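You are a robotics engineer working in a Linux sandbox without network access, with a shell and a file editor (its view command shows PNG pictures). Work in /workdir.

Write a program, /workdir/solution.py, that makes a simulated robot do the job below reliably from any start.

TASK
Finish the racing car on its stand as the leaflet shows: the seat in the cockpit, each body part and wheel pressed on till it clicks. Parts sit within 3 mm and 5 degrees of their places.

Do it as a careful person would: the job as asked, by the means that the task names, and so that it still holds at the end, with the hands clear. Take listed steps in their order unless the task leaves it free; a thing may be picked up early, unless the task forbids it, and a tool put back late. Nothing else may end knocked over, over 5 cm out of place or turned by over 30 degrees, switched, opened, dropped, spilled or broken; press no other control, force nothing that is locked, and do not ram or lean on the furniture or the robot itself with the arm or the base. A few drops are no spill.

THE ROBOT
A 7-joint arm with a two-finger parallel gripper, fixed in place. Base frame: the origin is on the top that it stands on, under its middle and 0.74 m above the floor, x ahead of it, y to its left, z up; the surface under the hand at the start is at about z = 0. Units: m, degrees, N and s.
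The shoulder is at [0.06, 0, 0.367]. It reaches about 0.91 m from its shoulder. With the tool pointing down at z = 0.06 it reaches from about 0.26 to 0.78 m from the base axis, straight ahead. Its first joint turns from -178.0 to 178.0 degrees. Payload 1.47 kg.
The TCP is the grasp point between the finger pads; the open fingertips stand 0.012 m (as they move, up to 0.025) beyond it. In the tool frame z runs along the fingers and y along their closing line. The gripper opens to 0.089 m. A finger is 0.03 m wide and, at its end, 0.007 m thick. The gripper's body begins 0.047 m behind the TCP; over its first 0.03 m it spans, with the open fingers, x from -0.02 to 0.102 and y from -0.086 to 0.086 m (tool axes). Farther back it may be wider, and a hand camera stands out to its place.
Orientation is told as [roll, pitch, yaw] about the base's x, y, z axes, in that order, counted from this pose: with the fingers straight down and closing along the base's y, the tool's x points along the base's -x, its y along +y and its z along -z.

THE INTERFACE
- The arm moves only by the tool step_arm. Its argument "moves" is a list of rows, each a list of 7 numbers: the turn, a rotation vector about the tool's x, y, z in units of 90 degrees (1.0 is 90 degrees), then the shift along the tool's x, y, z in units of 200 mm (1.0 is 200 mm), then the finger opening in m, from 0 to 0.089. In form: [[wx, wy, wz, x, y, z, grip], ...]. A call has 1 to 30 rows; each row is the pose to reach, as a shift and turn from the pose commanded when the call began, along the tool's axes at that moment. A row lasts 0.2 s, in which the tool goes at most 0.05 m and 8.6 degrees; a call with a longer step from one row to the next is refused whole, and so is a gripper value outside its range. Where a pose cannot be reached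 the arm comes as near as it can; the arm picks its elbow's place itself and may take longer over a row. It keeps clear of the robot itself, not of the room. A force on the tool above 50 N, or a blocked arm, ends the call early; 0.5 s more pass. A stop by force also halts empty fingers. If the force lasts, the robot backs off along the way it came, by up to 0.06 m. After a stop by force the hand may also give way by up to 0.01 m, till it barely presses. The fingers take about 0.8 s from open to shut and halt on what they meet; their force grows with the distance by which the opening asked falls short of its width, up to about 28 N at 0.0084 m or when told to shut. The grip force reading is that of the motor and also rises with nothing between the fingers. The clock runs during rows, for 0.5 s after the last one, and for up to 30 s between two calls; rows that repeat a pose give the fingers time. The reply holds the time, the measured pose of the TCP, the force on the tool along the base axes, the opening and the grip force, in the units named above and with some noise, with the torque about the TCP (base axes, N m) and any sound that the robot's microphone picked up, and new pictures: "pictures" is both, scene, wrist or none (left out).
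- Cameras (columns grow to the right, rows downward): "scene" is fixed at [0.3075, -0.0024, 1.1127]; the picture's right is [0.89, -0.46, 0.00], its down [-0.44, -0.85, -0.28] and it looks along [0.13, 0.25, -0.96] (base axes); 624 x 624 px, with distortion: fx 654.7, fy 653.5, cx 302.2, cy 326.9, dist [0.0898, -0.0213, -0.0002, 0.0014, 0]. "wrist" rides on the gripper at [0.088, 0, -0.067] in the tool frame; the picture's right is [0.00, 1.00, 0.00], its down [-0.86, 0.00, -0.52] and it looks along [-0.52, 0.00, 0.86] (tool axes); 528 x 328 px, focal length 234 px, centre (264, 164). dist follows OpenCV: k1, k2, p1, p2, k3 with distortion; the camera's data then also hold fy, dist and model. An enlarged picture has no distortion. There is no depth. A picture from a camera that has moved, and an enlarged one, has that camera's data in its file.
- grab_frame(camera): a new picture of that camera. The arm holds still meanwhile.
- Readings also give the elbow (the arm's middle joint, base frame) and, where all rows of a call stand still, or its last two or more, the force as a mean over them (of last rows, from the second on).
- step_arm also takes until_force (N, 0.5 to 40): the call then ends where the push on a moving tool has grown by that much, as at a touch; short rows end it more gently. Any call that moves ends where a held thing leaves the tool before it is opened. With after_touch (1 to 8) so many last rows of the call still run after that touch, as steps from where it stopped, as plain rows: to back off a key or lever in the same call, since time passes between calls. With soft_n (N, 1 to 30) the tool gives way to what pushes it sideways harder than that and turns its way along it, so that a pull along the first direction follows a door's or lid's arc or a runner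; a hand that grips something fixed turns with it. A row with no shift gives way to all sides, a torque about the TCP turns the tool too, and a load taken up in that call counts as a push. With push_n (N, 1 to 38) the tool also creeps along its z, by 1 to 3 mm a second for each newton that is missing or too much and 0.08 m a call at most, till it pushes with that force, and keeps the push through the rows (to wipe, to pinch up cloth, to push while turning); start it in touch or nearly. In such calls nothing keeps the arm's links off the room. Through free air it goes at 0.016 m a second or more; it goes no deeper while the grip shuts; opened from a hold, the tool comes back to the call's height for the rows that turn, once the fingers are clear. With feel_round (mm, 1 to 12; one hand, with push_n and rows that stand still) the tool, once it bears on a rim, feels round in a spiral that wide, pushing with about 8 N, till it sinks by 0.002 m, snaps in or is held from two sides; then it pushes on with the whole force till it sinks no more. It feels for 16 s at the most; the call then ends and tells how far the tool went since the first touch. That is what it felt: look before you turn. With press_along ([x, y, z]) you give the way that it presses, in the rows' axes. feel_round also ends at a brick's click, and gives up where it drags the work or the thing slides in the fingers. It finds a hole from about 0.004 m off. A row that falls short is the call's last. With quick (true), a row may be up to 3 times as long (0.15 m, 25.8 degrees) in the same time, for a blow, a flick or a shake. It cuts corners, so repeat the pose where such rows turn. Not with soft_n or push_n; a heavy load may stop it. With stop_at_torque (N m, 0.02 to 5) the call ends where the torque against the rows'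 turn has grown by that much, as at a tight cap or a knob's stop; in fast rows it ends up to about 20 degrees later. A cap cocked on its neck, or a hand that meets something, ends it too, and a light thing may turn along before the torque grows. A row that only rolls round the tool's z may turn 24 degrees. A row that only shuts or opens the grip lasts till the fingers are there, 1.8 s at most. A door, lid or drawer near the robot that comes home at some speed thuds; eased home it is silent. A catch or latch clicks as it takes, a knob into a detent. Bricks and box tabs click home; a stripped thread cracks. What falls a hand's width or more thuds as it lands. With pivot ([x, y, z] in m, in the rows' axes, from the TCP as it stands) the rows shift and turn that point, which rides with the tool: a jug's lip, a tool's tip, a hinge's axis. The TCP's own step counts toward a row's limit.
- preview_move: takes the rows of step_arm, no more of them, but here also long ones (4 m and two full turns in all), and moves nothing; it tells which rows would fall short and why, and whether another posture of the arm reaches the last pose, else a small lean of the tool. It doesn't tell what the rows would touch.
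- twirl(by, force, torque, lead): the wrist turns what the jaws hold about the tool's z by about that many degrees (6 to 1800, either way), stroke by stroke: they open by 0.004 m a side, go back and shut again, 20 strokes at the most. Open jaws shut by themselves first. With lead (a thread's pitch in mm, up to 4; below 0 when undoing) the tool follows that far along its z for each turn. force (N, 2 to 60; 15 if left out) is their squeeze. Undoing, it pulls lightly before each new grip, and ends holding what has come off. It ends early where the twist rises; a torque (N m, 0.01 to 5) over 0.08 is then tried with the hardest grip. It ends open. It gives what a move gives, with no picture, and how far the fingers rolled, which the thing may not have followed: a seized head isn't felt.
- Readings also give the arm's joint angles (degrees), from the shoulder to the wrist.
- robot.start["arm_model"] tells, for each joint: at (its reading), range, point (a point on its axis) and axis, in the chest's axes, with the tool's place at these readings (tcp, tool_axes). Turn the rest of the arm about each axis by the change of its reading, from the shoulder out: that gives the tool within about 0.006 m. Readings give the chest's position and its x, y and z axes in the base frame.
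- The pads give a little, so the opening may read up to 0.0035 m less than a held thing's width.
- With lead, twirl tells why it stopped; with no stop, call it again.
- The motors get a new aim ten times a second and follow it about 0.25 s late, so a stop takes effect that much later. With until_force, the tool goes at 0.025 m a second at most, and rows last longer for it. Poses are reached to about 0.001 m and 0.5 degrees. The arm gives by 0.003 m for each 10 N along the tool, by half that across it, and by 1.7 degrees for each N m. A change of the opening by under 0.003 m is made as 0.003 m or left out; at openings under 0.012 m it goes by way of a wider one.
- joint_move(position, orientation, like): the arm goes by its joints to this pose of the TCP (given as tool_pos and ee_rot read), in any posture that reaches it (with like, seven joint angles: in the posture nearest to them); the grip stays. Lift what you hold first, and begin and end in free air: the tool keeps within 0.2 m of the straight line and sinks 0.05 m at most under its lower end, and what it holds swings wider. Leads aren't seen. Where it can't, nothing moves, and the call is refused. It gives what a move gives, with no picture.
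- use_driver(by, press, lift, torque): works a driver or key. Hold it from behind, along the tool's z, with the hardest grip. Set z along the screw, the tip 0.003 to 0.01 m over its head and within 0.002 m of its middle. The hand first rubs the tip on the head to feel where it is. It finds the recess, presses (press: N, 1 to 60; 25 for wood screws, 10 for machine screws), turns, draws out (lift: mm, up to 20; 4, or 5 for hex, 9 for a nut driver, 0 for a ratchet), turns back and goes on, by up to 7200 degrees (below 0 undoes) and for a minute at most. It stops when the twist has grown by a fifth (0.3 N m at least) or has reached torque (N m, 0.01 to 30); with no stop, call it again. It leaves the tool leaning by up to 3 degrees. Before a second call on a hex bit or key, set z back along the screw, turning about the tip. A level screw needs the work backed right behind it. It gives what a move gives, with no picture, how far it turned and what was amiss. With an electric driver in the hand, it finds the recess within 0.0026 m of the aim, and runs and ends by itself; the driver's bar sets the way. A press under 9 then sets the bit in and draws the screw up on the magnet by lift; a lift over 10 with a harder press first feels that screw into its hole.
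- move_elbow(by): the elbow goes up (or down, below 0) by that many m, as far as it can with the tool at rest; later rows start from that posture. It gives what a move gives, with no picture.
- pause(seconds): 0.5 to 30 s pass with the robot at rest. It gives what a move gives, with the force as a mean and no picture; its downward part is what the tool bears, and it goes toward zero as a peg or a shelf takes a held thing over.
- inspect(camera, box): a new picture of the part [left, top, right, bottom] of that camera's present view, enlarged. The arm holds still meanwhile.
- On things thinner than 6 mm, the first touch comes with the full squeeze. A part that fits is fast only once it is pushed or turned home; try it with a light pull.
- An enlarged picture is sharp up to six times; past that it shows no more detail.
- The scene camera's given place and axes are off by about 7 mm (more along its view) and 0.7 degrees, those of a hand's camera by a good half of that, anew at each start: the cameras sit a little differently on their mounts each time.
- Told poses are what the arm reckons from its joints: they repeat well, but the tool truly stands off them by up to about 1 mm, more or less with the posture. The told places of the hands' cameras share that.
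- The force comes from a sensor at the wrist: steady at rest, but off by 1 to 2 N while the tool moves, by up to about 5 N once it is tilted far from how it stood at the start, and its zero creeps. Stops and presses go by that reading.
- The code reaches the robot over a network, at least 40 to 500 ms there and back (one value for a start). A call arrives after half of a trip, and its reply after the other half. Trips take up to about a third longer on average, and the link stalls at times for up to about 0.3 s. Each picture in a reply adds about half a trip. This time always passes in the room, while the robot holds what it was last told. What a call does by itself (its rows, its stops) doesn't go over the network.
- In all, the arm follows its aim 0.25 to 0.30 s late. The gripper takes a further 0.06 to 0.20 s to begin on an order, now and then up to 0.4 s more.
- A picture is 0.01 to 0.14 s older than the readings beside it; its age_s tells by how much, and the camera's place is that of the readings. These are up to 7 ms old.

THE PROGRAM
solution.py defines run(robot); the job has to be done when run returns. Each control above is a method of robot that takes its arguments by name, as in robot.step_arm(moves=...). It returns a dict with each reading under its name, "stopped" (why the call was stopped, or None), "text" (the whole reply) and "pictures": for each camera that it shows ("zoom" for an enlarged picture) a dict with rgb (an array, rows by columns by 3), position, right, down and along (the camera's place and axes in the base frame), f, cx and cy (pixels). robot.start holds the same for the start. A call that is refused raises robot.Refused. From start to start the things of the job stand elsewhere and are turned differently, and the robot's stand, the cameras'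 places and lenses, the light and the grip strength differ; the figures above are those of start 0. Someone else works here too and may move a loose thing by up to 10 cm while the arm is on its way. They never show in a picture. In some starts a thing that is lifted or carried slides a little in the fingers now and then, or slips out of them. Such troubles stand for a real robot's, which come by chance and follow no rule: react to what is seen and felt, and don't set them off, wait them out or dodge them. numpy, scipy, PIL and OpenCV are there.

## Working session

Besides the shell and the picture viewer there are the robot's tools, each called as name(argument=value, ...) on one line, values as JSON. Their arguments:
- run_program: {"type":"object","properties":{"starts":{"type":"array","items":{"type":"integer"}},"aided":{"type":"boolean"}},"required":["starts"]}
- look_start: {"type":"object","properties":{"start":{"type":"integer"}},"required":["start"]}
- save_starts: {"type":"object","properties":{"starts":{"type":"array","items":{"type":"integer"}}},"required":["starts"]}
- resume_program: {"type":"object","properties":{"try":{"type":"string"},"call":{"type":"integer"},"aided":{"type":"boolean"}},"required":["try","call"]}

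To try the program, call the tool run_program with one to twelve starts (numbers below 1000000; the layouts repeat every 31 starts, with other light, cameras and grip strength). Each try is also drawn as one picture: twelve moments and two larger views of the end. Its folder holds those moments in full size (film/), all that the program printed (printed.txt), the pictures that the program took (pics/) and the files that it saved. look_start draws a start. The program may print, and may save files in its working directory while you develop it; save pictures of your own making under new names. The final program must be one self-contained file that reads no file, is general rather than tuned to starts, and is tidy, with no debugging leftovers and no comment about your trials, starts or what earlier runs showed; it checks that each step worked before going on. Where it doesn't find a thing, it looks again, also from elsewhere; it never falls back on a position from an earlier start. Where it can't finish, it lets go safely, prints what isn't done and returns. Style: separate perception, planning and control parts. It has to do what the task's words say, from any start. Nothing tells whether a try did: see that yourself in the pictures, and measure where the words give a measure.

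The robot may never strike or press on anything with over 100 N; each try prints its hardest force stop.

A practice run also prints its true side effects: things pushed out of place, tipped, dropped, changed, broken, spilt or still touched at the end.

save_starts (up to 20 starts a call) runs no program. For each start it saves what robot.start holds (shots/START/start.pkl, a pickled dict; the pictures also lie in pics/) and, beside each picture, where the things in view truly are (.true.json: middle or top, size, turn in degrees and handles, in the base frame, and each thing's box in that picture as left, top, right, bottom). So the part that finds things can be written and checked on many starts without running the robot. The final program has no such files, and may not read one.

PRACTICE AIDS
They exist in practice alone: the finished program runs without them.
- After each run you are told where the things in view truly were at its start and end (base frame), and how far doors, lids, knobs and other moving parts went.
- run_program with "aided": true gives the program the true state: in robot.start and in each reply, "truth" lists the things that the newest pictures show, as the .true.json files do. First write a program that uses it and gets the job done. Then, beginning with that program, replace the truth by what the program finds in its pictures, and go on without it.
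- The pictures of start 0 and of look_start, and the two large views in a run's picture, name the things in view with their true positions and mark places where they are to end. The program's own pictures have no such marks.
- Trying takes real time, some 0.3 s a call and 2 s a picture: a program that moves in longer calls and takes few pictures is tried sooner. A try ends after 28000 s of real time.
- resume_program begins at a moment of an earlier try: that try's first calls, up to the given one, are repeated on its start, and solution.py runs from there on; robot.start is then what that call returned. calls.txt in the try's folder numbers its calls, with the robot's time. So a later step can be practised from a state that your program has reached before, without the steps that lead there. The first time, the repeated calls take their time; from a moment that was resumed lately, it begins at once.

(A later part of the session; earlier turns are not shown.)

```bash
cd /workdir && cat src/45_lookout* src/50_routes*
```

```text
# ======================================================================
# Perception: the hand's camera and what is known of the bench
# ======================================================================

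ANY_STUFF = ["white", "teal", "yellow", "red", "dark"]
# How far things may be from where they are thought to be: three shifts (m) and three turns (rad).
CAR_LEEWAY = [0.6 * MM] * 3 + [0.002] * 3
JUST_GRIPPED = (2 * MM, 1.5 * MM, 0.15 * MM, 0.004, 0.003, 0.04)
ASKEW = (4 * MM, 2 * MM, 4 * MM, 0.1, 0.15, 0.1)
SLID = (3 * MM, 0.3 * MM, 3 * MM, 0.01, 0.1, 0.01)


class Lookout:
    """Takes the pictures, and keeps track of the car, the leaflet and the loose parts."""

    def __init__(self, robot, arm):
        self.robot, self.arm = robot, arm
        self.first = View(robot.start["pictures"]["wrist"])
        self.camera = inverse(arm.tool) @ self.first.told
        self.mount = np.eye(4)
        self.car = self.leaflet = None
        self.loose, self.cradles = [], []
        self.to_do = list(STEPS)
        self.may_be_tipped = set()

    def look(self):
        return View(self.robot.grab_frame(camera="wrist")["pictures"]["wrist"], self.mount)

    def close_up(self, points, border):
        """An enlarged view that takes in the points with a border (m) round them."""
        seen = carry(inverse(self.arm.tool @ self.camera @ self.mount), points)
        pixels, size = self.first.pixels(seen).clip(0, self.first.size), self.first.size
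        wanted = np.ptp(pixels, axis=0) + 2 * border * self.first.f / max(seen[:, 2].mean(), 0.05)
        half = size / 2 * np.clip((wanted / size).max(), 1 / 6, 1)
        middle = ((pixels.min(0) + pixels.max(0)) / 2).clip(half, size - half)
        box = np.r_[middle - half, middle + half].round().astype(int).tolist()
        return View(self.robot.inspect(camera="wrist", box=box)["pictures"]["zoom"], self.mount)

    def view_of(self, body):
        return self.close_up(np.concatenate(body.points), 0.025)

    def tool_in(self, view):
        return view.told @ inverse(self.camera)

    def fingers_in(self, view):
        return fingers(self.tool_in(view), self.arm.opening)

    def around(self, but=None):
        return [body for body in [ROBOT_STAND, self.leaflet] + self.loose if body is not None and body is not but]

    def obstacles(self, but=None):
        """Everything beside the car that the hand has to keep off."""
        return self.around(but) + self.cradles

    def known(self, view, but=None):
        """Everything that a view is expected to show."""
        return [self.car, self.fingers_in(view)] + self.around(but)

    def calibrate(self, views):
        """Finds the camera's true place on the hand and the car's on the table, from views of the bare chassis."""
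        level = shift(*self.car.pose[:2, 3], 0) @ turn(EZ, heading(self.car.pose))
        hands = {view: self.fingers_in(view) for view in views}
        numbers, support, _ = adjust(
            CHASSIS, views, lambda numbers, view: inverse(view.told @ nudge(numbers[:6])) @ level @ nudge(numbers[6:]),
            lambda numbers, view: [(hands[view].solids, inverse(view.told @ nudge(numbers[:6])) @ hands[view].pose)],
            [0.005, 0.005, 0.008, 0.007, 0.007, 0.007, 0.01, 0.01, 0.3 * MM, 0.001, 0.001, 0.02],
            (0.016, 0.012, 0.008, 0.005, 0.003, 0.0015, 0.001))
        if support > 0.55:
            self.mount, self.car = nudge(numbers[:6]), self.car.at(level @ nudge(numbers[6:]))
            for view in views:
                view.camera = view.told @ self.mount
        return support > 0.55

    # ---- the loose parts

    def place_of(self, part):
        """The first free place on the car that takes a part like this."""
        return next(where for where in self.to_do if where.part == part.name)

    def missing(self):
        names = [where.part for where in self.to_do]
        for body in self.loose:
            names.remove(body.name)
        return names

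    def take_stock(self, view, near=None, but=None):
        """Forgets the parts that are gone from their spots, and looks closely at anything new while some are missing."""
        for body in list(self.loose):
            if body is not but and self.is_gone(body, view):
                self.loose.remove(body)
        near = self.car.middle if near is None else near
        patches = Evidence(view, self.known(view)).patches(ANY_STUFF, 0.015, 150, 12000)
        for spot, width in sorted(patches, key=lambda patch: math.dist(patch[0], near)):
            if self.missing() and self.may_hold_part(spot) and width < 0.25:
                self.examine(spot, width)

    def is_gone(self, body, view):
        pixels = view.project(np.concatenate(body.points))
        if not view.holds(pixels).all():
            return False
        evidence = Evidence(view, self.known(view, but=body))
        in_sight = evidence.open[pixels[:, 1].astype(int), pixels[:, 0].astype(int)].mean() > 0.6
        return in_sight and all(share < 0.1 for _, share, _ in evidence.judge([body], 3 * MM))

    def may_hold_part(self, spot):
        across, along, _ = carry(inverse(self.car.pose), spot)
        return abs(across) < 0.5 and -0.5 < along < 0.36 and within_reach(spot, 0.92)

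    def lying(self, names):
        """The ways in which these parts may be lying."""
        return [body for name in sorted(set(names)) for body in resting(name)[:None if name in self.may_be_tipped else 1]]

    def examine(self, spot, width):
        """Takes a close-up of a patch and notes the parts that it is made of."""
        half = max(width / 2, 0.03)
        close = self.close_up(spot + half * np.array([EX, -EX, EY, -EY]), 0.02)
        for _ in range(3):
            left = [(patch, size) for patch, size in Evidence(close, self.known(close)).patches(ANY_STUFF, 0.015, 120, 12000)
                    if math.dist(patch, spot) < half]
            if not left or not self.missing():
                return
            body, _ = recognise(close, *max(left, key=lambda patch: patch[1]), self.lying(self.missing()), self.known(close))
            if body is None or body.gap([self.car] + self.around(), 0) < -3 * MM:
                return
            self.loose.append(body)

    def note_cradles(self):
        """Marks the cradles that the wheels stand in."""
        self.cradles = [Body("cradle", CRADLE, shift(*body.middle[:2], 0) @ turn(EZ, heading(body.pose)))
                        for body in self.loose if is_wheel(body)]

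    def refine(self, part):
        """The loose part as a close-up from near by shows it, or None where it isn't there."""
        view = self.view_of(part)
        known = self.known(view, but=part)
        body, support = fit(part, [view], known, leeway(part), (0.005, 0.003, 0.0015, 0.001))
        if support < 0.65:
            other, its_support = recognise(view, part.middle, 0.0, self.lying([part.name]), known)
            body, support = (other, its_support) if its_support > support + 0.1 else (body, support)
        share = max([share for _, share, _ in Evidence(view, known).judge([body], 0)], default=0.0)
        self.loose.remove(part)
        if support < 0.4 or support + share / 2 < 0.62:
            return None
        self.loose.append(facing_right(body, view) if is_wheel(body) else body)
        return self.loose[-1]

    # ---- parts in the hand and on the car

    def fit_load(self, view, load, spreads, reach):
        """A part in the fingers fitted to a view, in the tool's axes, with the share of its outline that shows."""
        tool = self.tool_in(view)
        body, support = fit(load.at(tool @ load.pose), [view], self.known(view), spreads,
                            (reach, reach / 2, 0.0015, 0.001), tool)
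        return in_hand(body, tool), support

    def load_taken(self, load):
        """A part as it has settled between the fingers that just shut on it; None if that doesn't show."""
        view = self.view_of(load.at(self.arm.tool @ load.pose))
        fits = (self.fit_load(view, load, *leave) for leave in ((JUST_GRIPPED, 3 * MM), (ASKEW, 6 * MM)))
        return next((body for body, support in fits if support > 0.5), None)

    def load_in(self, view, load):
        """A carried part as a view shows it, whether it has slid in the fingers or not; None if it doesn't show."""
        seen, support = self.fit_load(view, load, JUST_GRIPPED, 2 * MM)
        if support > 0.6 and agree(seen.pose, load.pose, 0.6 * MM, 1.0):
            return load
        slides = itertools.product(np.arange(-12, 13, 6) * MM, (-6 * MM, 0, 6 * MM), range(-24, 25, 12))
        guesses = [load.at(shift(x, 0, z) @ turn(EY, angle) @ load.pose) for x, z, angle in slides]
        fits = [(seen, support)] + [self.fit_load(view, guess, SLID, 4 * MM) for guess in guesses]
        seen, support = max(fits, key=lambda found: found[1] - np.dot(apart(found[0].pose, load.pose), (8, 0.008)))
        return seen if support > 0.45 else None

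    def car_seen_in(self, view, part):
        """The car as it appears from where the arm stands now, with a part before it."""
        car, support = fit(self.car, [view], [self.fingers_in(view), part] + self.around(), CAR_LEEWAY, (0.002, 0.001, 0.001))
        return car if support > 0.4 else self.car

    def part_on_car(self, where):
        """The part as it is seen at its place, and whether it sits as it should; None where it isn't seen there."""
        expected = Body(where.part, SHAPES[where.part], self.car.pose @ where.pose)
        view = self.view_of(expected)
        car = self.car_seen_in(view, expected)
        expected = expected.at(car.pose @ where.pose)
        spreads = [2 * MM, 0.7 * MM, 0.7 * MM] if is_wheel(expected) else [0.7 * MM, 0.7 * MM, 2 * MM]
        body, support = fit(expected, [view], [self.fingers_in(view), car] + self.around(), spreads + [0.03] * 3,
                            (0.005, 0.003, 0.0015, 0.001), car.pose)
        body = spun_towards(body, EZ) if is_wheel(body) else body
        if where.part == "seat":
            within, beside = Evidence(view, []).colour_round(expected, "yellow")
            return (expected, True) if within > 250 and beside < 70 else (None, False)
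        return (body, agree(expected.pose, body.pose, 3 * MM, 5)) if support > 0.45 else (None, False)

    def note_mounted(self, where):
        added = [Solid(solid.stuff, carry(where.pose, solid.points) / MM, solid.plain) for solid in SHAPES[where.part]]
        self.car = Body("car", self.car.solids + added, self.car.pose)
        self.to_do = [other for other in self.to_do if other is not where]


# ======================================================================
# Planning: tool poses and the ways between them
# ======================================================================

POINTING_DOWN = pose(np.diag([-1.0, 1.0, -1.0]))
SHOULDER = np.array([0.06, 0.0, 0.367])
WRIST_REACH = 0.642
JOINT_MARGINS = np.array([3, 3, 3, 2, 3, 3, 12])
TRAVEL_HEIGHT, LOOKOUT_HEIGHT = 0.16, 0.42
OVER_PARTS, WHEEL_LIFT = 0.06, (AXLE_HEIGHT - 21) * MM


def tool_pose(position, angles):
    roll, pitch, yaw = angles
    return shift(position) @ turn(EZ, yaw) @ turn(EY, pitch) @ turn(EX, roll) @ POINTING_DOWN


def tool_angles(tool):
    axes = tool @ POINTING_DOWN
    return np.degrees([math.atan2(axes[2, 1], axes[2, 2]), -math.asin(axes[2, 0]), math.atan2(axes[1, 0], axes[0, 0])])


def bearing(point):
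    return math.degrees(math.atan2(point[1] - SHOULDER[1], point[0] - SHOULDER[0]))


def from_polar(azimuth, radius, height, twist, lean_side=0.0, lean_in=0.0):
    """A tool pose as the arm sees it. The last joint runs from end to end as the twist goes from 0 to 360."""
    lean = pose(rotation(np.radians([lean_side, lean_in, 0.0])))
    return (shift(*SHOULDER[:2], 0) @ turn(EZ, azimuth) @ shift(radius, 0, height) @ lean @ turn(EZ, -twist)
            @ POINTING_DOWN)


def to_polar(tool):
    azimuth = bearing(tool[:3, 3])
    axes = turn(EZ, -azimuth) @ tool @ POINTING_DOWN
    hinge, degrees = hinge_between(EZ, axes[:3, 2])
    lean = hinge * math.radians(degrees)
    twist = -heading(rotation(-lean) @ axes[:3, :3]) % 360
    return np.array([azimuth, math.dist(tool[:2, 3], SHOULDER[:2]), tool[2, 3], twist, *np.degrees(lean[:2])])


class Joints:
    """The arm's chain of joints, from the model that the robot gives."""

    def __init__(self, start):
        model = start["arm_model"]
        chest = pose(np.transpose(start["chest axes"]), start["chest position"])
        self.readings, self.limits = np.array(model["at"]), np.array(model["range"])
        self.points, self.axes = carry(chest, model["point"]), np.array(model["axis"]) @ chest[:3, :3].T
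        self.tool = chest @ pose(np.transpose(model["tool_axes"]), model["tcp"])

    def chain(self, angles):
        """The tool's pose, and a point on each joint's axis with that axis."""
        link, points, axes = np.eye(4), [], []
        for point, axis, change in zip(self.points, self.axes, np.radians(angles - self.readings)):
            points.append(carry(link, point))
            axes.append(link[:3, :3] @ axis)
            spin = rotation(axis * change)
            link = link @ pose(spin, point - spin @ point)
        return link @ self.tool, np.array(points), np.array(axes)

    def solve(self, tool):
        """Joint angles for a tool pose, with the elbow up and well inside every range; None if there are none."""
        azimuth, radius, _, twist, _, _ = to_polar(tool)
        angles = np.array([azimuth, 110 * radius - 40, 0, 205 - 190 * radius, 0, 35, twist - 180])
        for attempt in range(25):
            reached, points, axes = self.chain(angles)
            miss = np.r_[tool[:3, 3] - reached[:3, 3], 0.3 * rotation_vector(tool @ inverse(reached))]
            if np.linalg.norm(miss) < 0.5 * MM and attempt > 3:
                inside = (angles > self.limits[:, 0] + JOINT_MARGINS) & (angles < self.limits[:, 1] - JOINT_MARGINS)
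                return angles if inside.all() and math.dist(points[4], SHOULDER) < WRIST_REACH else None
            rates = np.r_[np.cross(axes, reached[:3, 3] - points).T, 0.3 * axes.T]
            undo = rates.T @ np.linalg.inv(rates @ rates.T + 1e-4 * np.eye(6))
            settle = -np.radians(angles) * [0, 0, 0.5, 0, 0.1, 0, 0] * (attempt < 12)
            change = undo @ (miss - rates @ settle) + settle
            angles = angles + np.degrees(change) * min(1.0, 0.4 / np.abs(change).max())
        return None


def line(start, goal, stride=0.045, sweep=8.0):
    """Poses along the straight way, without the first."""
    distance, angle = apart(start, goal)
    count = max(1, math.ceil(distance / stride), math.ceil(angle / sweep))
    step = inverse(start) @ goal
    six = np.r_[step[:3, 3], rotation_vector(step)]
    return [start @ nudge(six * k / count) for k in range(1, count + 1)]


def arc(start, goal, stride):
    """Poses along the way round the robot between two polar poses, without the first."""
    fine = [from_polar(*spot) for spot in np.linspace(start, goal, 13)]
    steps = np.array([apart(a, b) for a, b in zip(fine, fine[1:])])
    count = math.ceil(12 * (steps.max(0) / [stride, 7.8]).max())
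    return [from_polar(*spot) for spot in np.linspace(start, goal, count + 1)[1:]]


def room(poses, opening, load, obstacles, enough):
    """The least gap that the hand and its load (a body in the tool's axes) keep along the poses."""
    for tool in poses:
        enough = hand(tool, opening).gap(obstacles, enough)
        if load is not None:
            enough = load.at(tool @ load.pose).gap(obstacles, enough)
        if enough < 0:
            break
    return enough


def over_table(tool, opening):
    """Whether the hand stays off the table: the fingertips by a hair, the rest by more."""
    lows = hand(tool, opening).lows[:, 2]
    return lows.min() > 0.5 * MM and np.delete(lows, FINGER_ENDS).min() > 6 * MM


def carrying_height(load, tools):
    """The least height for the TCP on the way with a load.

    Parts pass over whatever may lie loose on the table. Wheels come last, when the table is bare, and go at the
    height of their axles, for the farther one falls the faster it rolls off."""
    hang = max(tool[2, 3] - load.at(tool @ load.pose).low[2] for tool in tools)
    return hang + (WHEEL_LIFT if is_wheel(load) else OVER_PARTS)


def route(start, goal, opening, load, obstacles):
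    """Poses from one polar pose up, round the robot and down to another, as low as leaves room; None if none does."""
    def raised(spot, height, nearest=0.0, farthest=1.0, aside=0):
        return np.r_[spot[0] + aside, np.clip(spot[1], nearest, farthest), max(spot[2], height), spot[3:]]

    heights, stride = [TRAVEL_HEIGHT, 0.22, 0.28, 0.36], 0.044
    if load is not None:
        lowest = carrying_height(load, [from_polar(*start), from_polar(*goal)])
        heights = [*np.arange(lowest, TRAVEL_HEIGHT, 0.02), *np.maximum(heights, lowest)]
        stride = 0.012 if is_wheel(load) else 0.02
    near = np.abs(start - goal)[[0, 3]].max() < 25
    for margin, aside, height in itertools.product((0.012, 0.004), (0, -12, 12), heights):
        first, last = (raised(spot, min(height, max(TRAVEL_HEIGHT, heights[0]))) for spot in (start, goal))
        ways = [[first, last]] if near else []
        ways += [[first, *(raised(spot, height, 0.3, farthest, aside) for spot in (start, goal)), last]
                 for farthest in (0.66, 0.5, 0.42, 0.34) if height < 0.3 or farthest < 0.45]
        for way in ways:
            middle = [tool for a, b in zip(way, way[1:]) for tool in arc(a, b, stride)]
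            if room([from_polar(*first)] + middle, opening, load, obstacles, margin) >= margin:
                return arc(start, first, stride) + middle + arc(last, goal, stride)
    return None
```

```bash
cd /workdir && cat src/55_grips* src/60_arm*
```

```text
# ======================================================================
# Planning: the leaflet's steps, and how to take hold of each part
# ======================================================================

# Where a part belongs on the car; from there, the shifts to where the push begins, away from its neighbours, and
# to where the hand looks.
Place = namedtuple("Place", "title part pose entry aside hover")


def place(title, part, position, entry, aside=(0, 0, 0), angle=0):
    position, entry, aside = np.array([position, entry, aside]) * MM
    hover = entry * (1 + 5 * MM / np.linalg.norm(entry)) + aside
    return Place(title, part, shift(position) @ turn(EZ, angle), entry, aside, hover)


STEPS = [
    place("seat", "seat", (0, -15.6, 38.0), (0, 0, 20.5)),
    place("right side pod", "right pod", (28.8, 17.6, 34.2), (0, 0, 9), aside=(4, 0, 0)),
    place("left side pod", "left pod", (-28.8, 17.6, 34.2), (0, 0, 9), aside=(-4, 0, 0)),
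    place("engine cowl", "cowl", (0, 56.8, 50.1), (0, 0, 9), aside=(0, 3, 0)),
    place("front aerofoil", "aerofoil", (0, -131.8, 33.5), (0, 0, 9)),
    place("nose cone", "nose", (0, -89.7, 50.1), (0, 0, 9), aside=(0, -3, 0)),
    place("tail spoiler", "spoiler", (0, 126.9, 50.2), (0, 0, 9)),
    place("right front wheel", "front wheel", (50.7, FRONT_AXLE, AXLE_HEIGHT), (15, 0, 0)),
    place("left front wheel", "front wheel", (-50.7, FRONT_AXLE, AXLE_HEIGHT), (-15, 0, 0), angle=180),
    place("right rear wheel", "rear wheel", (49.9, REAR_AXLE, AXLE_HEIGHT), (15, 0, 0)),
    place("left rear wheel", "rear wheel", (-49.9, REAR_AXLE, AXLE_HEIGHT), (-15, 0, 0), angle=180),
]
# The seat goes in tipped, is righted about this point on its leading edge, and then has to sink so far at the least.
SEAT_CORNER, SEAT_TIP, SEAT_SINKS = np.array([9.9, -15.85, 2]) * MM, np.radians([6.0, 10.0, 0.0]), 13.5 * MM

# The fingertips close along the axis, at the point or up to the bite beyond it, and stay over the floor (all in
# mm). Only a firm pinch serves to press the part on; the others fetch it to where a firm one can be had.
Pinch = namedtuple("Pinch", "point axis width bite floor slides firm")


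def firm(point, axis, width, bite, floor=1.5, slides=(0,)):
    return Pinch(point, axis, width, bite, floor, slides, True)


def light(point, axis, width, bite):
    return Pinch(point, axis, width, bite, 1.5, (0, -9, 9, -14, 14), False)


def pod_pinches(side):
    return [firm((6 * side, 0, 6), EY, 56.8, 2), light((-5 * side, 0, 6), EY, 56.8, 4),
            light((0, -8, 13), EX, 25.4, 9), light((0, -24, 13), EX, 25.4, 9), light((-2 * side, 16, 10), EX, 23, 8)]


WHEEL_PINCHES = [firm((3.5, 0, 0), turn(EX, spin)[:3, 1], 41.8, 8, slides=(0, -3, 3, -9, 9)) for spin in range(0, 180, 30)]
PINCHES = {
    "seat": [firm((0, 10, 29.5), EX, 19.8, 7, floor=22.5, slides=(0, -6, 6)),
             light((0, 9, 24), EX, 19.8, 12), light((0, 5, 10), EX, 19.8, 7), light((0, 0, 5), EY, 31.7, 6)],
    "right pod": pod_pinches(1),
    "left pod": pod_pinches(-1),
    "cowl": [firm((0, -20, 19), EX, 29.3, 10, floor=6), light((0, -40, 20), EX, 29.3, 12),
             light((0, 5, 14), EX, 27.5, 10), light((0, 30, 9), EX, 22.5, 7),
             light((9, -36, 17.6), EZ, 35.2, 4), light((-9, -36, 17.6), EZ, 35.2, 4)],
    "aerofoil": [firm((0, 1.35, 8.5), EY, 22.9, 4, floor=4.5), light((0, 1.35, 9.5), EY, 22.9, 5),
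                 light((51, 0, 5), EY, 28.6, 3.5), light((-51, 0, 5), EY, 28.6, 3.5), light((0, -5, 6.5), EZ, 13, 3)],
    "nose": [firm((0, 14, 9), EX, 25.2, 7), light((0, 10, 11.5), EX, 25, 9), light((0, 38, 10), EX, 27, 8),
             light((0, -14, 9), EX, 22, 7), light((0, -34, 6), EX, 19, 4),
             light((8, 28, 8.8), EZ, 17.7, 4), light((-8, 28, 8.8), EZ, 17.7, 4)],
    "spoiler": [firm((0, 0, 25), EX, 56.5, 11), light((0, 0, 31), EX, 56.5, 16), light((0, 0, 18), EX, 56.5, 10),
                light((27, 0, 30), EY, 26.7, 10), light((-27, 0, 30), EY, 26.7, 10)],
    "front wheel": WHEEL_PINCHES,
    "rear wheel": WHEEL_PINCHES,
}
TILTS, LEANS, SKEWS = (0, -12, 12, -24, 24, -36, 36, -48, 48), (0, -9, 9, -18, 18, -27, 27), (-20, 20, -40, 40)
PAD_HALF_WIDTH, FINGER_THICKNESS = 16 * MM, 7 * MM
APPROACH, LIFT, CLEAR, RELEASE = 0.085, 0.09, 1.2 * MM, 6 * MM
DETOUR = 12.0

# The fingers have to straddle the span. Where they are set askew, the part swivels into line as they shut.
Grip = namedtuple("Grip", "cost key tool span width swivel firm")
Pick = namedtuple("Pick", "grip opening draw")
# How a held part is put down: the tool's pose, how the part then lies, and by how many degrees it has to fall for that.
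Stance = namedtuple("Stance", "cost tool rest fall")


def inward_at(where, car):
    return car[:3, :3] @ -where.entry / np.linalg.norm(where.entry)


def grips_on(part, skews):
    """Ways to close the fingers on a part as it lies, the best first."""
    grips, wheel, upright = [], is_wheel(part), is_upright(part)
    for (number, pinch), skew in itertools.product(enumerate(PINCHES[part.name]), skews):
        point = carry(part.pose, np.array(pinch.point) * MM)
        swivel = shift(point) @ turn(EZ, skew) @ shift(-point)
        axis, width = (swivel @ part.pose)[:3, :3] @ pinch.axis, pinch.width * MM
        straddle = (width + 2 * PAD_HALF_WIDTH * abs(swivel[0, 1])) / swivel[0, 0]
        if abs(axis[2]) > 0.4 or (pinch.floor > 2 and not upright) or (skew and (pinch.firm or straddle > 0.06)):
            continue
        for side, tilt, lean in itertools.product((1, -1), TILTS, LEANS):
            across = np.cross(EZ, side * axis) / np.linalg.norm(axis[:2])
            frame = pose(np.column_stack([across, side * axis, np.cross(across, side * axis)]), point)
            frame = frame @ turn(EX, lean) @ turn(EY, tilt)
            droop = PAD_HALF_WIDTH * abs(frame[2, 0]) + (straddle / 2 + 4 * MM + FINGER_THICKNESS) * abs(frame[2, 1])
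            for slide in pinch.slides:
                height = frame[2, 3] + slide * MM * frame[2, 0] - droop - pinch.floor * MM
                bite = min(pinch.bite * MM, height / -frame[2, 2])
                if bite >= 0:
                    cost = ((not pinch.firm) + 0.6 * (tilt / 12) ** 2 + (0.3 if wheel and upright else 2) * (lean / 9) ** 2
                            + (slide / 9) ** 2 + (skew / 20) ** 2 + 2 * (1 - bite / (pinch.bite * MM)))
                    grips.append(Grip(cost, (part.name, *part.middle.round(2), number, side, tilt, lean, slide, skew),
                                      frame @ shift(slide * MM, 0, bite - fingertip(width)), straddle, width, swivel,
                                      pinch.firm and (wheel or upright and lean == 0)))
    return sorted(grips, key=lambda grip: grip.cost)


def in_hand(part, tool):
    """The part as a body in the tool's axes."""
    load = part.at(inverse(tool) @ part.pose)
    return spun_towards(load, -EZ) if is_wheel(part) else load


def squared(load):
    """A held part with flat sides, turned so that these lie flush with the pads."""
    side = load.pose[:3, 0]
    return load.at(shift(load.middle) @ turn_onto(side, np.sign(side[1]) * EY) @ shift(-load.middle) @ load.pose)


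def stances(load, width):
    """Ways to put a held part down, the best first: flat on one of its sides, or on an edge from which it falls there."""
    found, falls = [], np.arange(0, 90, 4)
    points = balanced_points(load.name) @ load.pose[:3, :3].T
    for rest in resting(load.name):
        down = load.pose[:3, :3] @ -rest.pose[2, :3]
        hinge, lean = hinge_between(down, EZ)
        heights = (points @ np.transpose([turn(hinge, fall)[:3, :3] @ down for fall in falls])).max(0)
        brink = np.argmax(np.r_[np.diff(heights), 0] <= 0)
        for fall in falls[:max(1, brink - 1)]:
            part = on_table(load.at(rest.pose @ inverse(load.pose) @ turn(hinge, -fall) @ load.pose))
            tool = part.pose @ inverse(load.pose)
            if lean - fall < 76 and over_table(tool, width + RELEASE):
                found.append(Stance(tipped(rest) / 6 + 0.6 * (fall / 12) ** 2 + 0.2 * ((lean - fall) / 12) ** 2, tool, rest, fall))
                break
    return sorted(found, key=lambda stance: stance.cost)


class Planner:
    """Chooses grips and spots that the arm reaches and where nothing is in the way."""

    def __init__(self, start):
        self.joints = Joints(start)
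        self.failed = set()

    def strain(self, *tools):
        """A cost for tool poses that are awkward for the arm; infinite for those out of its reach."""
        cost = 0.0
        for tool in tools:
            angles = self.joints.solve(tool)
            if angles is None:
                return math.inf
            cost = max(cost, (abs(angles[6]) - 125) / 20, (45 - angles[3]) / 10, (abs(angles[4]) - 40) / 20,
                       (8 - angles[5]) / 4)
        return cost

    def mounting_cost(self, load, width, where, car, obstacles):
        """What it costs to bring a part, held so, to its place and to let go there; infinite if that can't be done."""
        home = car.pose @ where.pose @ inverse(load.pose)
        if home[2, 2] > -0.6 or not over_table(home, width + RELEASE):
            return math.inf
        hover = shift(car.pose[:3, :3] @ where.hover) @ home
        poses = [home, hover] + [shift(0, 0, rise) @ tool for tool in (home, hover) for rise in (0.02, 0.05)]
        gap = room(poses, width + RELEASE, None, [car] + obstacles, 3 * MM)
        return self.strain(home, shift(0, 0, LIFT) @ hover) + (3 * MM - gap) / MM if gap > 0.5 * MM else math.inf

    def onward_cost(self, part, grip, where, car, obstacles):
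        """What it costs to go on from a grip: to the car, or else by way of the table, and more upright than before."""
        load = in_hand(part, grip.tool)
        cost = self.mounting_cost(load, grip.width, where, car, obstacles) if grip.firm else math.inf
        if cost < DETOUR:
            return cost
        if is_upright(part):
            return DETOUR
        return DETOUR + min([stance.cost for stance in stances(load, grip.width) if tipped(stance.rest) < tipped(part) - 30],
                            default=math.inf)

    def way_out(self, part, grip, obstacles):
        """The level shift after which the gripped part can go straight up; None if there is none."""
        column = Body(part.name, [Solid(solid.stuff, np.r_[points, points + LIFT * EZ] / MM)
                                  for solid, points in zip(part.solids, part.points)])
        wanted = min(CLEAR, part.gap(obstacles, 2 * CLEAR) - 0.3 * MM)
        load, ways = part.at(inverse(grip.tool) @ part.pose), [turn(EZ, angle)[:3, 0] for angle in range(0, 360, 20)]

        def goes_up(draw, spare):
            rises = [shift(draw + rise * EZ) @ grip.tool for rise in (0.015, 0.03, 0.05, 0.07, LIFT)]
            return (column.at(shift(draw)).gap(obstacles, spare) >= spare
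                    and room(rises, grip.width, None, obstacles, CLEAR) >= CLEAR and self.strain(rises[0]) < math.inf)

        if goes_up(np.zeros(3), wanted):
            return np.zeros(3)
        for length in np.arange(0.005, 0.1, 0.005):
            ways = [way for way in ways if room([shift(way * length + 2 * MM * EZ) @ grip.tool], grip.width, load,
                                                obstacles, wanted) >= wanted]
            for way in ways:
                if goes_up(way * length, 4 * MM):
                    return way * length + 2 * MM * EZ
        return None

    def clear_rise(self, tool, load, opening, obstacles):
        """How far a gripped part has to go up till it and the hand have room to be carried off."""
        rises = np.arange(WHEEL_LIFT, LIFT, 0.01)
        return next((rise for rise in rises if room([shift(0, 0, rise) @ tool], opening, load, obstacles, 0.014) >= 0.014), LIFT)

    def entry_for(self, part, grip, obstacles):
        """The opening with which the hand gets to a grip and what that costs; None if it doesn't."""
        poses = [grip.tool @ shift(0, 0, -back) for back in (0, 0.02, 0.04, 0.06, APPROACH)]
        for penalty, spare in ((0, 14 * MM), (0.5, 10 * MM), (1.5, 6.5 * MM)):
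            opening = grip.span + spare
            gap = room(poses, opening, None, obstacles, 4 * MM)
            if gap > CLEAR and over_table(grip.tool, opening) and room(poses[:2], opening, None, [part], 0.5 * MM) >= 0.5 * MM:
                return opening, penalty + (4 * MM - gap) / MM
        return None

    def best_of(self, grips, part, where, car, obstacles, present=None, detour=math.inf):
        """The cheapest of these ways to take a part for its place, or None. One near the present pose is preferred."""
        best, best_cost, things = None, math.inf, [car] + obstacles
        for grip in grips:
            cost = grip.cost + (present is not None and apart(present, grip.tool)[1] > 10)
            if cost + (0 if grip.firm else DETOUR) >= best_cost or grip.key in self.failed:
                continue
            entry = self.entry_for(part, grip, things)
            if entry is None:
                continue
            cost += entry[1] + self.strain(grip.tool, grip.tool @ shift(0, 0, -APPROACH))
            gripped = part.at(grip.swivel @ part.pose)
            onward = self.onward_cost(gripped, grip, where, car, obstacles) if cost < best_cost else math.inf
            if cost + onward < best_cost and onward < detour and gripped.gap(things, 0) >= part.gap(things, 0):
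                draw = self.way_out(gripped, grip, things)
                if draw is not None:
                    best, best_cost = Pick(grip, entry[0], draw), cost + onward
        return best

    def pick(self, part, where, car, obstacles, present=None):
        """The best way to take a part for its place, with the fingers askew only if nothing else will do; or None."""
        return (self.best_of(grips_on(part, [0]), part, where, car, obstacles, present)
                or self.best_of(grips_on(part, SKEWS), part, where, car, obstacles, present))

    def leads_on(self, part, where, car, obstacles):
        """Whether a part that lay so could be taken: straight to the car if it is upright."""
        upright = is_upright(part)
        grips = [grip for grip in grips_on(part, [0]) if grip.firm or not upright]
        return self.best_of(grips, part, where, car, obstacles, detour=DETOUR if upright else math.inf) is not None

    def first_to_take(self, part, where, car, obstacles):
        """The part itself, or else a loose neighbour without which it could be taken."""
        near = [other for other in obstacles if other.name in SHAPES and part.gap([other], 0.05) < 0.05]
        if near and not self.pick(part, where, car, obstacles):
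            for other in sorted(near, key=lambda other: part.gap([other], 0.05)):
                if self.pick(part, where, car, [body for body in obstacles if body is not other]):
                    return other
        return part

    def spare_spot(self, load, width, where, car, obstacles, near):
        """A stance for a held part on free table before the car, from which it can be taken on; None if there is none."""
        spots = [carry(car.pose, [x, y, 0]) * [1, 1, 0] for x in np.arange(-0.24, 0.25, 0.03) for y in np.arange(-0.24, 0.01, 0.03)]
        spots.sort(key=lambda spot: math.dist(spot, near) + 2 * abs(math.dist(spot[:2], SHOULDER[:2]) - 0.45))
        things = [car] + obstacles
        for stance, (spare, ease) in itertools.product(stances(load, width), ((0.04, 1), (0.015, 3))):
            spare += 0.04 * (stance.fall > 10)
            for spot, angle in itertools.product(spots, (0, 180, 90, -90, 45, -45, 135, -135)):
                there = shift(spot) @ turn(EZ, heading(car.pose @ where.pose) + angle)
                tool, rest = there @ stance.tool, stance.rest.at(there @ stance.rest.pose)
                poses = [tool, tool @ shift(0, 0, -0.05)]
                if (rest.gap(things, spare) >= spare and room(poses, width + RELEASE, None, things, 0.01) >= 0.01
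                        and self.strain(*poses) < ease and self.leads_on(rest, where, car, obstacles)):
                    return stance._replace(tool=tool, rest=rest)
        return None


# ======================================================================
# Control: the arm
# ======================================================================

class Trouble(Exception):
    """A move or a check that did not come out as planned."""


class Arm:
    """Moves the tool through poses in the base frame, and keeps track of the pose last commanded."""

    def __init__(self, robot):
        self.robot = robot
        self.grip, self.squeezing, self.clicks = FULL_OPENING, False, 0
        self.read(robot.start)

    def read(self, reply, aim=None):
        self.tool = tool_pose(reply["tool_pos"], reply["ee_rot"])
        self.joints = np.array(reply["joint angles"], float)
        self.opening = reply["gripper_width"]
        self.stopped = bool(reply["stopped"]) or "out of reach" in reply["text"]
        self.dropped = "left the tool" in (reply["stopped"] or "")
        self.clicks += any(line.startswith("heard") and ("snap" in line or "click" in line)
                           for line in reply["text"].splitlines())
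        self.aim = self.tool if aim is None or self.stopped else aim

    def polar(self):
        """The present polar pose, its twist counted as the last joint stands."""
        spot = to_polar(self.aim)
        joint = self.joints[6] + 180
        spot[3] = joint + wrap(spot[3] - joint)
        return spot

    def wrist_flipped(self):
        return self.joints[5] < 0 or abs(self.joints[4]) > 115

    def rows(self, poses):
        rows, last = [], np.zeros(3)
        for goal in poses:
            step = inverse(self.aim) @ goal
            vector = rotation_vector(step)
            if vector @ last < -1:
                vector *= 1 - 2 * math.pi / np.linalg.norm(vector)
            rows.append([*(vector / (math.pi / 2)).tolist(), *(step[:3, 3] / 0.2).tolist(), float(self.grip)])
            last = vector
        return rows

    def step(self, poses, **options):
        try:
            self.read(self.robot.step_arm(moves=self.rows(poses), **options), poses[-1])
        except self.robot.Refused as refusal:
            raise Trouble(f"a move was refused ({refusal})") from None
        if self.dropped and self.squeezing:
            raise Trouble("it slipped out of the fingers")

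    def settle(self):
        """Gives the arm time to catch up, then counts on from where it stands if it still is off its aim."""
        if not agree(self.aim, self.tool, 1.5 * MM, 1.0):
            self.step([self.aim] * 2)
        if not agree(self.aim, self.tool, 1.5 * MM, 1.0):
            self.aim = self.tool

    def follow(self, poses, **options):
        """Runs through the poses; tells whether it came to their end."""
        for first in range(0, len(poses), 24):
            self.step(poses[first:first + 24], **options)
            if self.stopped:
                return False
        self.settle()
        return not poses or agree(poses[-1], self.tool, 6 * MM, 2.5)

    def go(self, goal, speed=0.1, **options):
        return self.follow(line(self.aim, goal, 0.2 * speed), **options)

    def go_by(self, offset, speed=0.1, **options):
        return self.go(shift(offset) @ self.aim, speed, **options)

    def push(self, direction, force, reach=0.03):
        """Creeps along a direction till the tool meets that force and lets up; tells whether it met it."""
        self.step([shift(direction * reach * k / 30) @ self.aim for k in range(1, 31)], until_force=force)
        return self.stopped

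    def feel(self, direction, width):
        """Feels round in a spiral so many mm wide while pushing lightly, till what is held sinks in."""
        self.step([self.aim] * 30, push_n=9.0, feel_round=width, press_along=(self.aim[:3, :3].T @ direction).tolist())
        self.aim = self.tool

    def set_grip(self, opening):
        self.grip, self.squeezing = min(opening, FULL_OPENING), False
        self.step([self.aim] * 2)

    def squeeze(self, width):
        """Grips with the full force; tells whether something that wide is between the fingers.

        They are not told to shut, for their tips would then swing down onto the table if they missed."""
        self.set_grip(width - 14 * MM if width > 26 * MM else 0.0)
        self.step([self.aim] * 3)
        self.squeezing = True
        return -6 * MM < self.opening - width < 3 * MM

    def swing(self, goal, angles):
        """Goes to a pose by the joints, into the posture nearest to the angles; tells whether it could."""
        try:
            self.read(self.robot.joint_move(position=goal[:3, 3].tolist(), orientation=tool_angles(goal).tolist(),
                                            like=angles.tolist()), goal)
        except self.robot.Refused:
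            return False
        self.settle()
        return not self.stopped

    def raise_elbow(self):
        with contextlib.suppress(self.robot.Refused):
            self.read(self.robot.move_elbow(by=0.3), self.aim)

    def can_follow(self, poses):
        some = poses[::-1][::len(poses) // 30 + 1][::-1]
        try:
            return not some or "fall short" not in self.robot.preview_move(moves=self.rows(some))["text"]
        except self.robot.Refused:
            return False
```

```bash
cd /workdir && cat src/70_job*
```

```text
# ======================================================================
# Control: the job
# ======================================================================

ATTEMPTS = 12
WIDE_VIEW = 0.07
GRAZE, LIGHT_TOUCH, TOUCH, PRESS_FORCES = 2.2, 3.5, 6.0, (26.0, 32.0, 38.0)
# The part in the tool's axes, its width between the fingers, and how often it may still be tried on with this grip.
Held = namedtuple("Held", "load width tries")


class Builder:
    def __init__(self, robot):
        self.arm = Arm(robot)
        self.eyes = Lookout(robot, self.arm)
        self.planner = Planner(robot.start)
        self.held = self.last_spot = None
        self.misses = 0

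    # ---- getting about

    def way_to(self, spot):
        arm, eyes = self.arm, self.eyes
        things = eyes.obstacles() + ([eyes.car] if eyes.car else [])
        poses = route(arm.polar(), spot, arm.opening, self.held and self.held.load, things)
        if poses is None:
            raise Trouble("there is no way there")
        return poses

    def travel(self, goal):
        """Takes the hand over everything to a pose in free air, mending the arm's posture where that is amiss."""
        arm = self.arm
        if self.planner.joints.solve(goal) is None:
            raise Trouble("that is out of reach")
        for mend in (self.straighten_elbow, self.reset_posture, None):
            poses = self.way_to(to_polar(goal))
            if arm.can_follow(poses) and not (mend and arm.wrist_flipped()):
                break
            if mend is None:
                raise Trouble("the arm can't go that way")
            mend()
        if not arm.follow(poses):
            raise Trouble("the arm was stopped on its way")
        self.straighten_elbow()

    def has_drifted(self):
        """Whether the joints stand far from the posture that the planner counts on."""
        angles = self.planner.joints.solve(self.arm.aim)
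        return self.arm.wrist_flipped() or (angles is not None and np.abs(angles - self.arm.joints).max() > 20)

    def straighten_elbow(self):
        if self.has_drifted():
            self.arm.raise_elbow()

    def reset_posture(self):
        """Lifts the hand high and there swings the joints back to the usual posture."""
        arm, (azimuth, _, _, twist, _, _) = self.arm, self.arm.polar()
        if self.has_drifted():
            arm.follow(self.way_to(np.array([azimuth, 0.4, 0.35, twist, 0, 0])))
            usual = from_polar(azimuth, 0.4, 0.35, np.clip(twist % 360, 90, 270))
            if arm.tool[2, 3] > 0.3:
                arm.swing(usual, self.planner.joints.solve(usual))

    def lookout_pose(self, azimuth):
        return from_polar(np.clip(azimuth, -150, 150), 0.44, LOOKOUT_HEIGHT, 180, 0, -27)

    def looking_at(self, point, distance, twist):
        """An upright tool pose from which the camera has the point in the upper middle of its picture."""
        tool = pose(from_polar(bearing(point), 0, 0, twist)[:3, :3])
        return shift(point - carry(tool @ self.eyes.camera, [0, -0.1 * distance, distance])) @ tool

    # ---- getting to know the bench

    def find_car(self):
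        eyes, ahead = self.eyes, bearing(self.arm.tool[:3, 3])
        eyes.car = find_chassis(eyes.first, [eyes.fingers_in(eyes.first), ROBOT_STAND])
        if eyes.car:
            ahead = bearing(eyes.car.middle)
        first = self.lookout_pose(ahead)
        self.arm.swing(first, self.planner.joints.solve(first))
        for offset in (0, 35, -35, -70, 70, 105, -105):
            self.travel(self.lookout_pose(ahead + offset))
            view = eyes.look()
            eyes.car = find_chassis(view, [eyes.fingers_in(view), ROBOT_STAND])
            if eyes.car:
                return
        raise Trouble("the chassis is nowhere to be seen")

    def get_bearings(self):
        """Finds the car and the leaflet, and calibrates the camera on the chassis."""
        self.find_car()
        eyes, views = self.eyes, []
        for offset in (0, 25, -25, 45):
            self.travel(self.lookout_pose(bearing(eyes.car.middle) + offset))
            views.append(eyes.look())
            if offset == 0:
                whole = eyes.view_of(eyes.car)
            eyes.leaflet = find_leaflet(views, [eyes.fingers_in(view) for view in views], eyes.car)
            if eyes.leaflet and offset:
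                break
        if eyes.leaflet is None:
            raise Trouble("the leaflet is nowhere to be seen")
        close, middle = [whole], carry(eyes.car.pose, [0, -0.02, 0.04])
        for twist in (100, 260, 140, 220):
            self.travel(self.looking_at(middle, 0.25, twist))
            close.append(eyes.look())
            if len(close) > 2 and eyes.calibrate(close):
                break
        else:
            raise Trouble("the chassis doesn't show clearly enough")
        for view in views:
            view.camera = view.told @ eyes.mount
        eyes.leaflet = find_leaflet(views, [eyes.fingers_in(view) for view in views], eyes.car) or eyes.leaflet

    def viewpoints(self, point):
        """Three tool poses from which a spot on the table is seen from different sides."""
        tools = [self.lookout_pose(bearing(point))]
        for twist in (110, 250):
            spot = to_polar(self.looking_at(point * [1, 1, 0], 0.4, twist))
            tools.append(from_polar(spot[0], np.clip(spot[1], 0.3, 0.6), *spot[2:]))
        return tools

    def search(self):
        """Looks over the table, from one spot after another, till no part is missing."""
        eyes, near = self.eyes, self.last_spot
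        tools = [] if near is None else list(np.roll(self.viewpoints(near), -self.misses, axis=0))
        tools += [self.lookout_pose(bearing(eyes.car.middle) + offset) for offset in (0, 35, -35, 65, -65)]
        for across, along in itertools.product((0, -0.25, 0.25), (-0.15, 0.02)):
            tools += self.viewpoints(carry(eyes.car.pose, [across, along, 0]))[1:]
        for tool in tools:
            if not eyes.missing():
                return
            with contextlib.suppress(Trouble):
                self.travel(tool)
                self.arm.set_grip(FULL_OPENING)
                eyes.take_stock(eyes.look(), near)
        eyes.may_be_tipped.update(eyes.missing())

    # ---- taking a part

    def part_for(self, where):
        """The loose part for a place; of two wheels, the one on that side of the car."""
        parts = [body for body in self.eyes.loose if body.name == where.part]
        outward = (self.eyes.car.pose @ where.pose)[:3, 0]
        return max(parts, key=lambda body: body.middle @ outward, default=None)

    def plan_pick(self, part, present=None):
        eyes = self.eyes
        pick = self.planner.pick(part, eyes.place_of(part), eyes.car, eyes.obstacles(but=part), present)
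        if pick is None:
            eyes.loose.remove(part)
            self.planner.failed.clear()
            self.last_spot, self.misses = part.middle, self.misses + 1
            raise Trouble("no grip is to be had")
        return pick

    def approach(self, part):
        """Brings the open hand over a part and looks again, till a grip is planned from right above it."""
        arm, eyes = self.arm, self.eyes
        pick = self.plan_pick(part)
        for _ in range(5):
            above = pick.grip.tool @ shift(0, 0, -APPROACH)
            roomy = room([above], WIDE_VIEW, None, [eyes.car] + eyes.obstacles(), 0.012) >= 0.012
            try:
                arm.set_grip(max(pick.opening, WIDE_VIEW * roomy))
                self.travel(above)
            except Trouble:
                self.planner.failed.add(pick.grip.key)
                raise
            self.last_spot = part.middle
            seen = eyes.refine(part)
            eyes.take_stock(eyes.look(), self.last_spot, but=seen)
            part = seen or self.part_for(eyes.place_of(part))
            if part is None:
                raise Trouble("it has been moved")
            former, pick = pick, self.plan_pick(part, pick.grip.tool)
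            if agree(arm.aim, pick.grip.tool @ shift(0, 0, -APPROACH), 0.015, 15):
                if arm.can_follow(line(arm.aim, pick.grip.tool)):
                    return part, pick
                self.planner.failed.add(pick.grip.key)
                pick = self.plan_pick(part)
            elif former.grip.key != pick.grip.key:
                self.planner.failed.add(former.grip.key)
        raise Trouble("there is no good approach")

    def close_on(self, part, pick):
        """Goes down round a part, shuts the fingers and looks how it sits in them."""
        arm, eyes, grip = self.arm, self.eyes, pick.grip
        above = grip.tool @ shift(0, 0, -APPROACH)
        arm.grip = pick.opening
        arm.follow(line(arm.aim, above) + [above] * 2 + line(above, grip.tool @ shift(0, 0, -0.04), 0.02))
        seen = eyes.refine(part)
        if seen is None or not agree(seen.pose, part.pose, 4 * MM, 5):
            arm.go(above)
            raise Trouble("it has been moved")
        arm.go_by((seen.middle - part.middle) * [0.7, 0.7, 0] + 0.02 * grip.tool[:3, 2], 0.05, until_force=TOUCH)
        if arm.go(arm.aim @ shift(0, 0, 0.02), 0.025, until_force=TOUCH) and arm.squeeze(grip.width):
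            eyes.loose.remove(seen)
            gripped = seen.at(grip.swivel @ seen.pose)
            load = in_hand(gripped, arm.tool)
            self.held = Held(eyes.load_taken(load) or load, grip.width, 2 * grip.firm)
            return
        self.planner.failed.add(grip.key)
        eyes.may_be_tipped.add(part.name)
        arm.set_grip(max(pick.opening, arm.opening + RELEASE))
        arm.go(above)
        raise Trouble("the fingers missed it")

    def take(self, where):
        """Picks up the part for a place, or else the one that is in its way, and lifts it clear."""
        arm, eyes = self.arm, self.eyes
        if where.part in eyes.missing():
            self.search()
        part = self.part_for(where)
        if part is None:
            self.misses += 2
            raise Trouble("it is nowhere to be seen")
        part, pick = self.approach(self.planner.first_to_take(part, where, eyes.car, eyes.obstacles(but=part)))
        self.close_on(part, pick)
        if pick.draw.any():
            arm.go_by(pick.draw * EZ, 0.02)
            if not arm.go_by(pick.draw * [1, 1, 0], 0.025, until_force=TOUCH):
                self.back_out(part, pick)
        rise = self.planner.clear_rise(arm.aim, self.held.load, arm.opening, [eyes.car] + eyes.obstacles())
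        if not arm.go_by(rise * EZ, 0.025, until_force=TOUCH):
            self.back_out(part, pick)

    def back_out(self, part, pick):
        """Returns a part that has caught on something to where it lay, for another grip."""
        arm, tool = self.arm, pick.grip.tool
        arm.go(shift(0, 0, tool[2, 3] + MM - arm.aim[2, 3]) @ arm.aim, 0.02, until_force=TOUCH)
        arm.go(tool, 0.02, until_force=TOUCH)
        self.let_go(-APPROACH * tool[:3, 2])
        self.planner.failed.add(pick.grip.key)
        self.eyes.loose.append(part)
        raise Trouble("it doesn't come up freely")

    def check_load(self):
        """Looks how the part sits in the fingers now, and returns that view."""
        arm, eyes, load = self.arm, self.eyes, self.held.load
        view = eyes.view_of(load.at(arm.tool @ load.pose))
        seen = eyes.load_in(view, load)
        self.held = self.held._replace(load=seen or load)
        if seen is None or not agree(seen.pose, load.pose, 5 * MM, 4):
            self.held = self.held._replace(tries=0)
            raise Trouble("it has shifted in the fingers")
        return view

    # ---- putting a part down

    def let_go(self, *retreats):
        self.arm.set_grip(self.held.width + RELEASE)
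        self.held, self.last_spot = None, self.arm.tool[:3, 3]
        for retreat in retreats:
            self.arm.go_by(retreat, 0.04)

    def lower(self):
        """Lowers the held part till it touches, and leaves it there."""
        arm = self.arm
        for _ in range(10):
            if arm.push(-EZ, LIGHT_TOUCH):
                break
        self.let_go(-0.05 * arm.aim[:3, 2])

    def set_down(self):
        """Puts the held part on the table, as nearly upright as the hand allows, where it can be gripped anew."""
        arm, eyes, (load, width, _) = self.arm, self.eyes, self.held
        stance = self.planner.spare_spot(load, width, eyes.place_of(load), eyes.car, eyes.obstacles(), arm.tool[:3, 3])
        if stance is None:
            raise Trouble("there is no room to put it down")
        self.travel(shift(0, 0, 0.015) @ stance.tool)
        self.lower()
        if stance.fall or not agree(arm.aim @ shift(0, 0, 0.05), stance.tool, 4 * MM, 5):
            eyes.may_be_tipped.add(load.name)
        else:
            eyes.loose.append(stance.rest)

    # ---- mounting a part

    def holding_at(self, where, car, offset):
        return car @ shift(offset) @ where.pose @ inverse(self.held.load.pose)

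    def line_up(self, where):
        """Brings the held part before its place; returns the car's pose as seen from there."""
        arm, eyes = self.arm, self.eyes
        outward = -inward_at(where, eyes.car.pose)
        self.travel(shift(0.015 * outward) @ self.holding_at(where, eyes.car.pose, where.hover))
        self.check_load()
        load, width, _ = self.held
        if self.planner.mounting_cost(load, width, where, eyes.car, eyes.obstacles()) >= DETOUR:
            raise Trouble("it has turned in the fingers")
        if not arm.go(self.holding_at(where, eyes.car.pose, where.hover), 0.025, until_force=TOUCH):
            arm.go_by(0.02 * outward)
            raise Trouble("something is in the way")
        view = self.check_load()
        return eyes.car_seen_in(view, load.at(arm.tool @ self.held.load.pose)).pose

    def slip_on(self, where, car):
        """Slides the held part into its place as far as a light push takes it, feeling for the way if need be."""
        arm, inward, clicks = self.arm, inward_at(where, car), self.arm.clicks
        entry, home = self.holding_at(where, car, where.entry), self.holding_at(where, car, np.zeros(3))
        before = shift(-4 * MM * inward) @ entry
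        arm.follow(line(arm.aim, before, 2 * MM) + line(before, entry, 2 * MM))
        for width in (0, 2, 4):
            if width:
                arm.feel(inward, width)
            arm.push(inward, TOUCH)
            if arm.clicks > clicks or (home - arm.tool)[:3, 3] @ inward < min(0.36 * np.linalg.norm(where.entry), 5 * MM):
                return
        arm.go_by(-0.02 * inward, 0.02)
        raise Trouble("it doesn't go on")

    def seat_in(self, where, car):
        """Dips a front corner of the seat into the cockpit, feels for the walls there, rights the seat and lowers it."""
        arm, (across, along, up) = self.arm, car[:3, :3].T
        corner = squared(self.held.load).pose @ shift(SEAT_CORNER)
        home = car @ where.pose @ shift(SEAT_CORNER)

        def holding(spot, tip):
            return pose(home[:3, :3] @ rotation(tip * SEAT_TIP), spot) @ inverse(corner)

        arm.go(holding(home[:3, 3] + where.entry[2] * up + 3.5 * MM * (along - across), 1.0), 0.02)
        arm.push(-up, GRAZE, 0.01)
        dipped = (arm.tool @ corner)[:3, 3] @ up
        arm.go_by(MM * up)
        if all(arm.push(way, GRAZE, 0.01) for way in (across, -along) * 2):
            spot, play = (arm.tool @ corner)[:3, 3], 0.4 * MM * (along - across)
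            arm.follow([holding(spot + (1 - tip) * play, tip) for tip in np.linspace(1, 0, 9)], until_force=TOUCH)
            for force in (LIGHT_TOUCH, TOUCH):
                arm.push(-up, force, 0.02)
                if dipped - (arm.tool @ corner)[:3, 3] @ up > SEAT_SINKS:
                    return
        arm.go_by(0.025 * up, 0.02)
        raise Trouble("it doesn't go in")

    def press(self, inward, clicks):
        """Presses harder and harder till there have been more clicks than these; tells whether there have."""
        for force in PRESS_FORCES:
            if self.arm.clicks == clicks:
                self.arm.push(inward, force)
        return self.arm.clicks > clicks

    def press_bare(self, home, inward, clicks):
        """Presses with shut fingers on a part that is in its place but has not clicked; tells whether it does."""
        arm, before = self.arm, shift(-0.04 * inward) @ home
        arm.set_grip(0.0)
        arm.follow(line(arm.aim, shift(0, 0, 0.05) @ before) + line(shift(0, 0, 0.05) @ before, before, 0.01))
        arm.push(inward, TOUCH) or arm.push(inward, TOUCH)
        clicked = self.press(inward, clicks)
        arm.go_by(-0.015 * inward, 0.05)
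        arm.go(shift(0, 0, 0.07) @ home)
        arm.set_grip(FULL_OPENING)
        return clicked

    def mount(self, where):
        """Puts the held part in its place, presses it on, lets go and looks whether it is there."""
        arm, eyes = self.arm, self.eyes
        self.held = self.held._replace(tries=self.held.tries - 1)
        car, clicks = self.line_up(where), arm.clicks
        needs_click = where.part != "seat"
        (self.slip_on if needs_click else self.seat_in)(where, car)
        inward, home = inward_at(where, car), self.holding_at(where, car, np.zeros(3))
        clicked = needs_click and self.press(inward, clicks)
        self.let_go(car[:3, :3] @ where.aside / 2 + 3 * MM * EZ, 0.067 * EZ)
        arm.set_grip(FULL_OPENING)
        body, in_place = eyes.part_on_car(where)
        if needs_click and not clicked and body is not None:
            clicked = self.press_bare(home, inward, clicks)
            body, in_place = eyes.part_on_car(where)
        if clicked or (in_place and not needs_click):
            eyes.note_mounted(where)
            return
        eyes.may_be_tipped.add(where.part)
        eyes.loose += [body] if body is not None else []
        raise Trouble("it isn't home")

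    # ---- the whole job

    def note_if_dropped(self):
        """Tries the grip, and gives the held part up as fallen if the fingers find nothing."""
        arm = self.arm
        with contextlib.suppress(Trouble):
            arm.squeeze(self.held.width)
        if arm.opening < arm.grip + 4 * MM:
            self.eyes.may_be_tipped.add(self.held.load.name)
            self.held, self.last_spot = None, arm.tool[:3, 3]

    def finish(self, where):
        """Does one step of the leaflet; tells whether it is done."""
        eyes, self.misses = self.eyes, 0
        for _ in range(ATTEMPTS):
            if self.misses > 4:
                break
            try:
                if self.held is None:
                    self.take(where)
                load, width, tries = self.held
                if (load.name == where.part and tries > 0
                        and self.planner.mounting_cost(load, width, where, eyes.car, eyes.obstacles()) < DETOUR):
                    self.mount(where)
                    return True
                self.set_down()
            except Trouble as trouble:
                print(f"{where.title}: {trouble}")
                if self.held is not None:
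                    self.note_if_dropped()
        return False

    def stand_clear(self):
        """Puts down what the hand still holds, and lifts the hand away from everything."""
        arm = self.arm
        for free_hand in (self.set_down, self.lower):
            if self.held is not None:
                with contextlib.suppress(Trouble):
                    free_hand()
        spot = arm.polar()
        with contextlib.suppress(Trouble):
            self.travel(from_polar(spot[0], np.clip(spot[1], 0.32, 0.42), max(spot[2], 0.28), np.clip(spot[3], 30, 330)))


def run(robot):
    builder = Builder(robot)
    try:
        builder.get_bearings()
        builder.search()
        builder.eyes.note_cradles()
        for where in STEPS:
            if not builder.finish(where):
                break
    except Trouble as trouble:
        print(f"Stopped: {trouble}")
    builder.stand_clear()
    left = [where.title for where in builder.eyes.to_do]
    print("Not done: " + ", ".join(left) if left else "Done: the car is finished")
```

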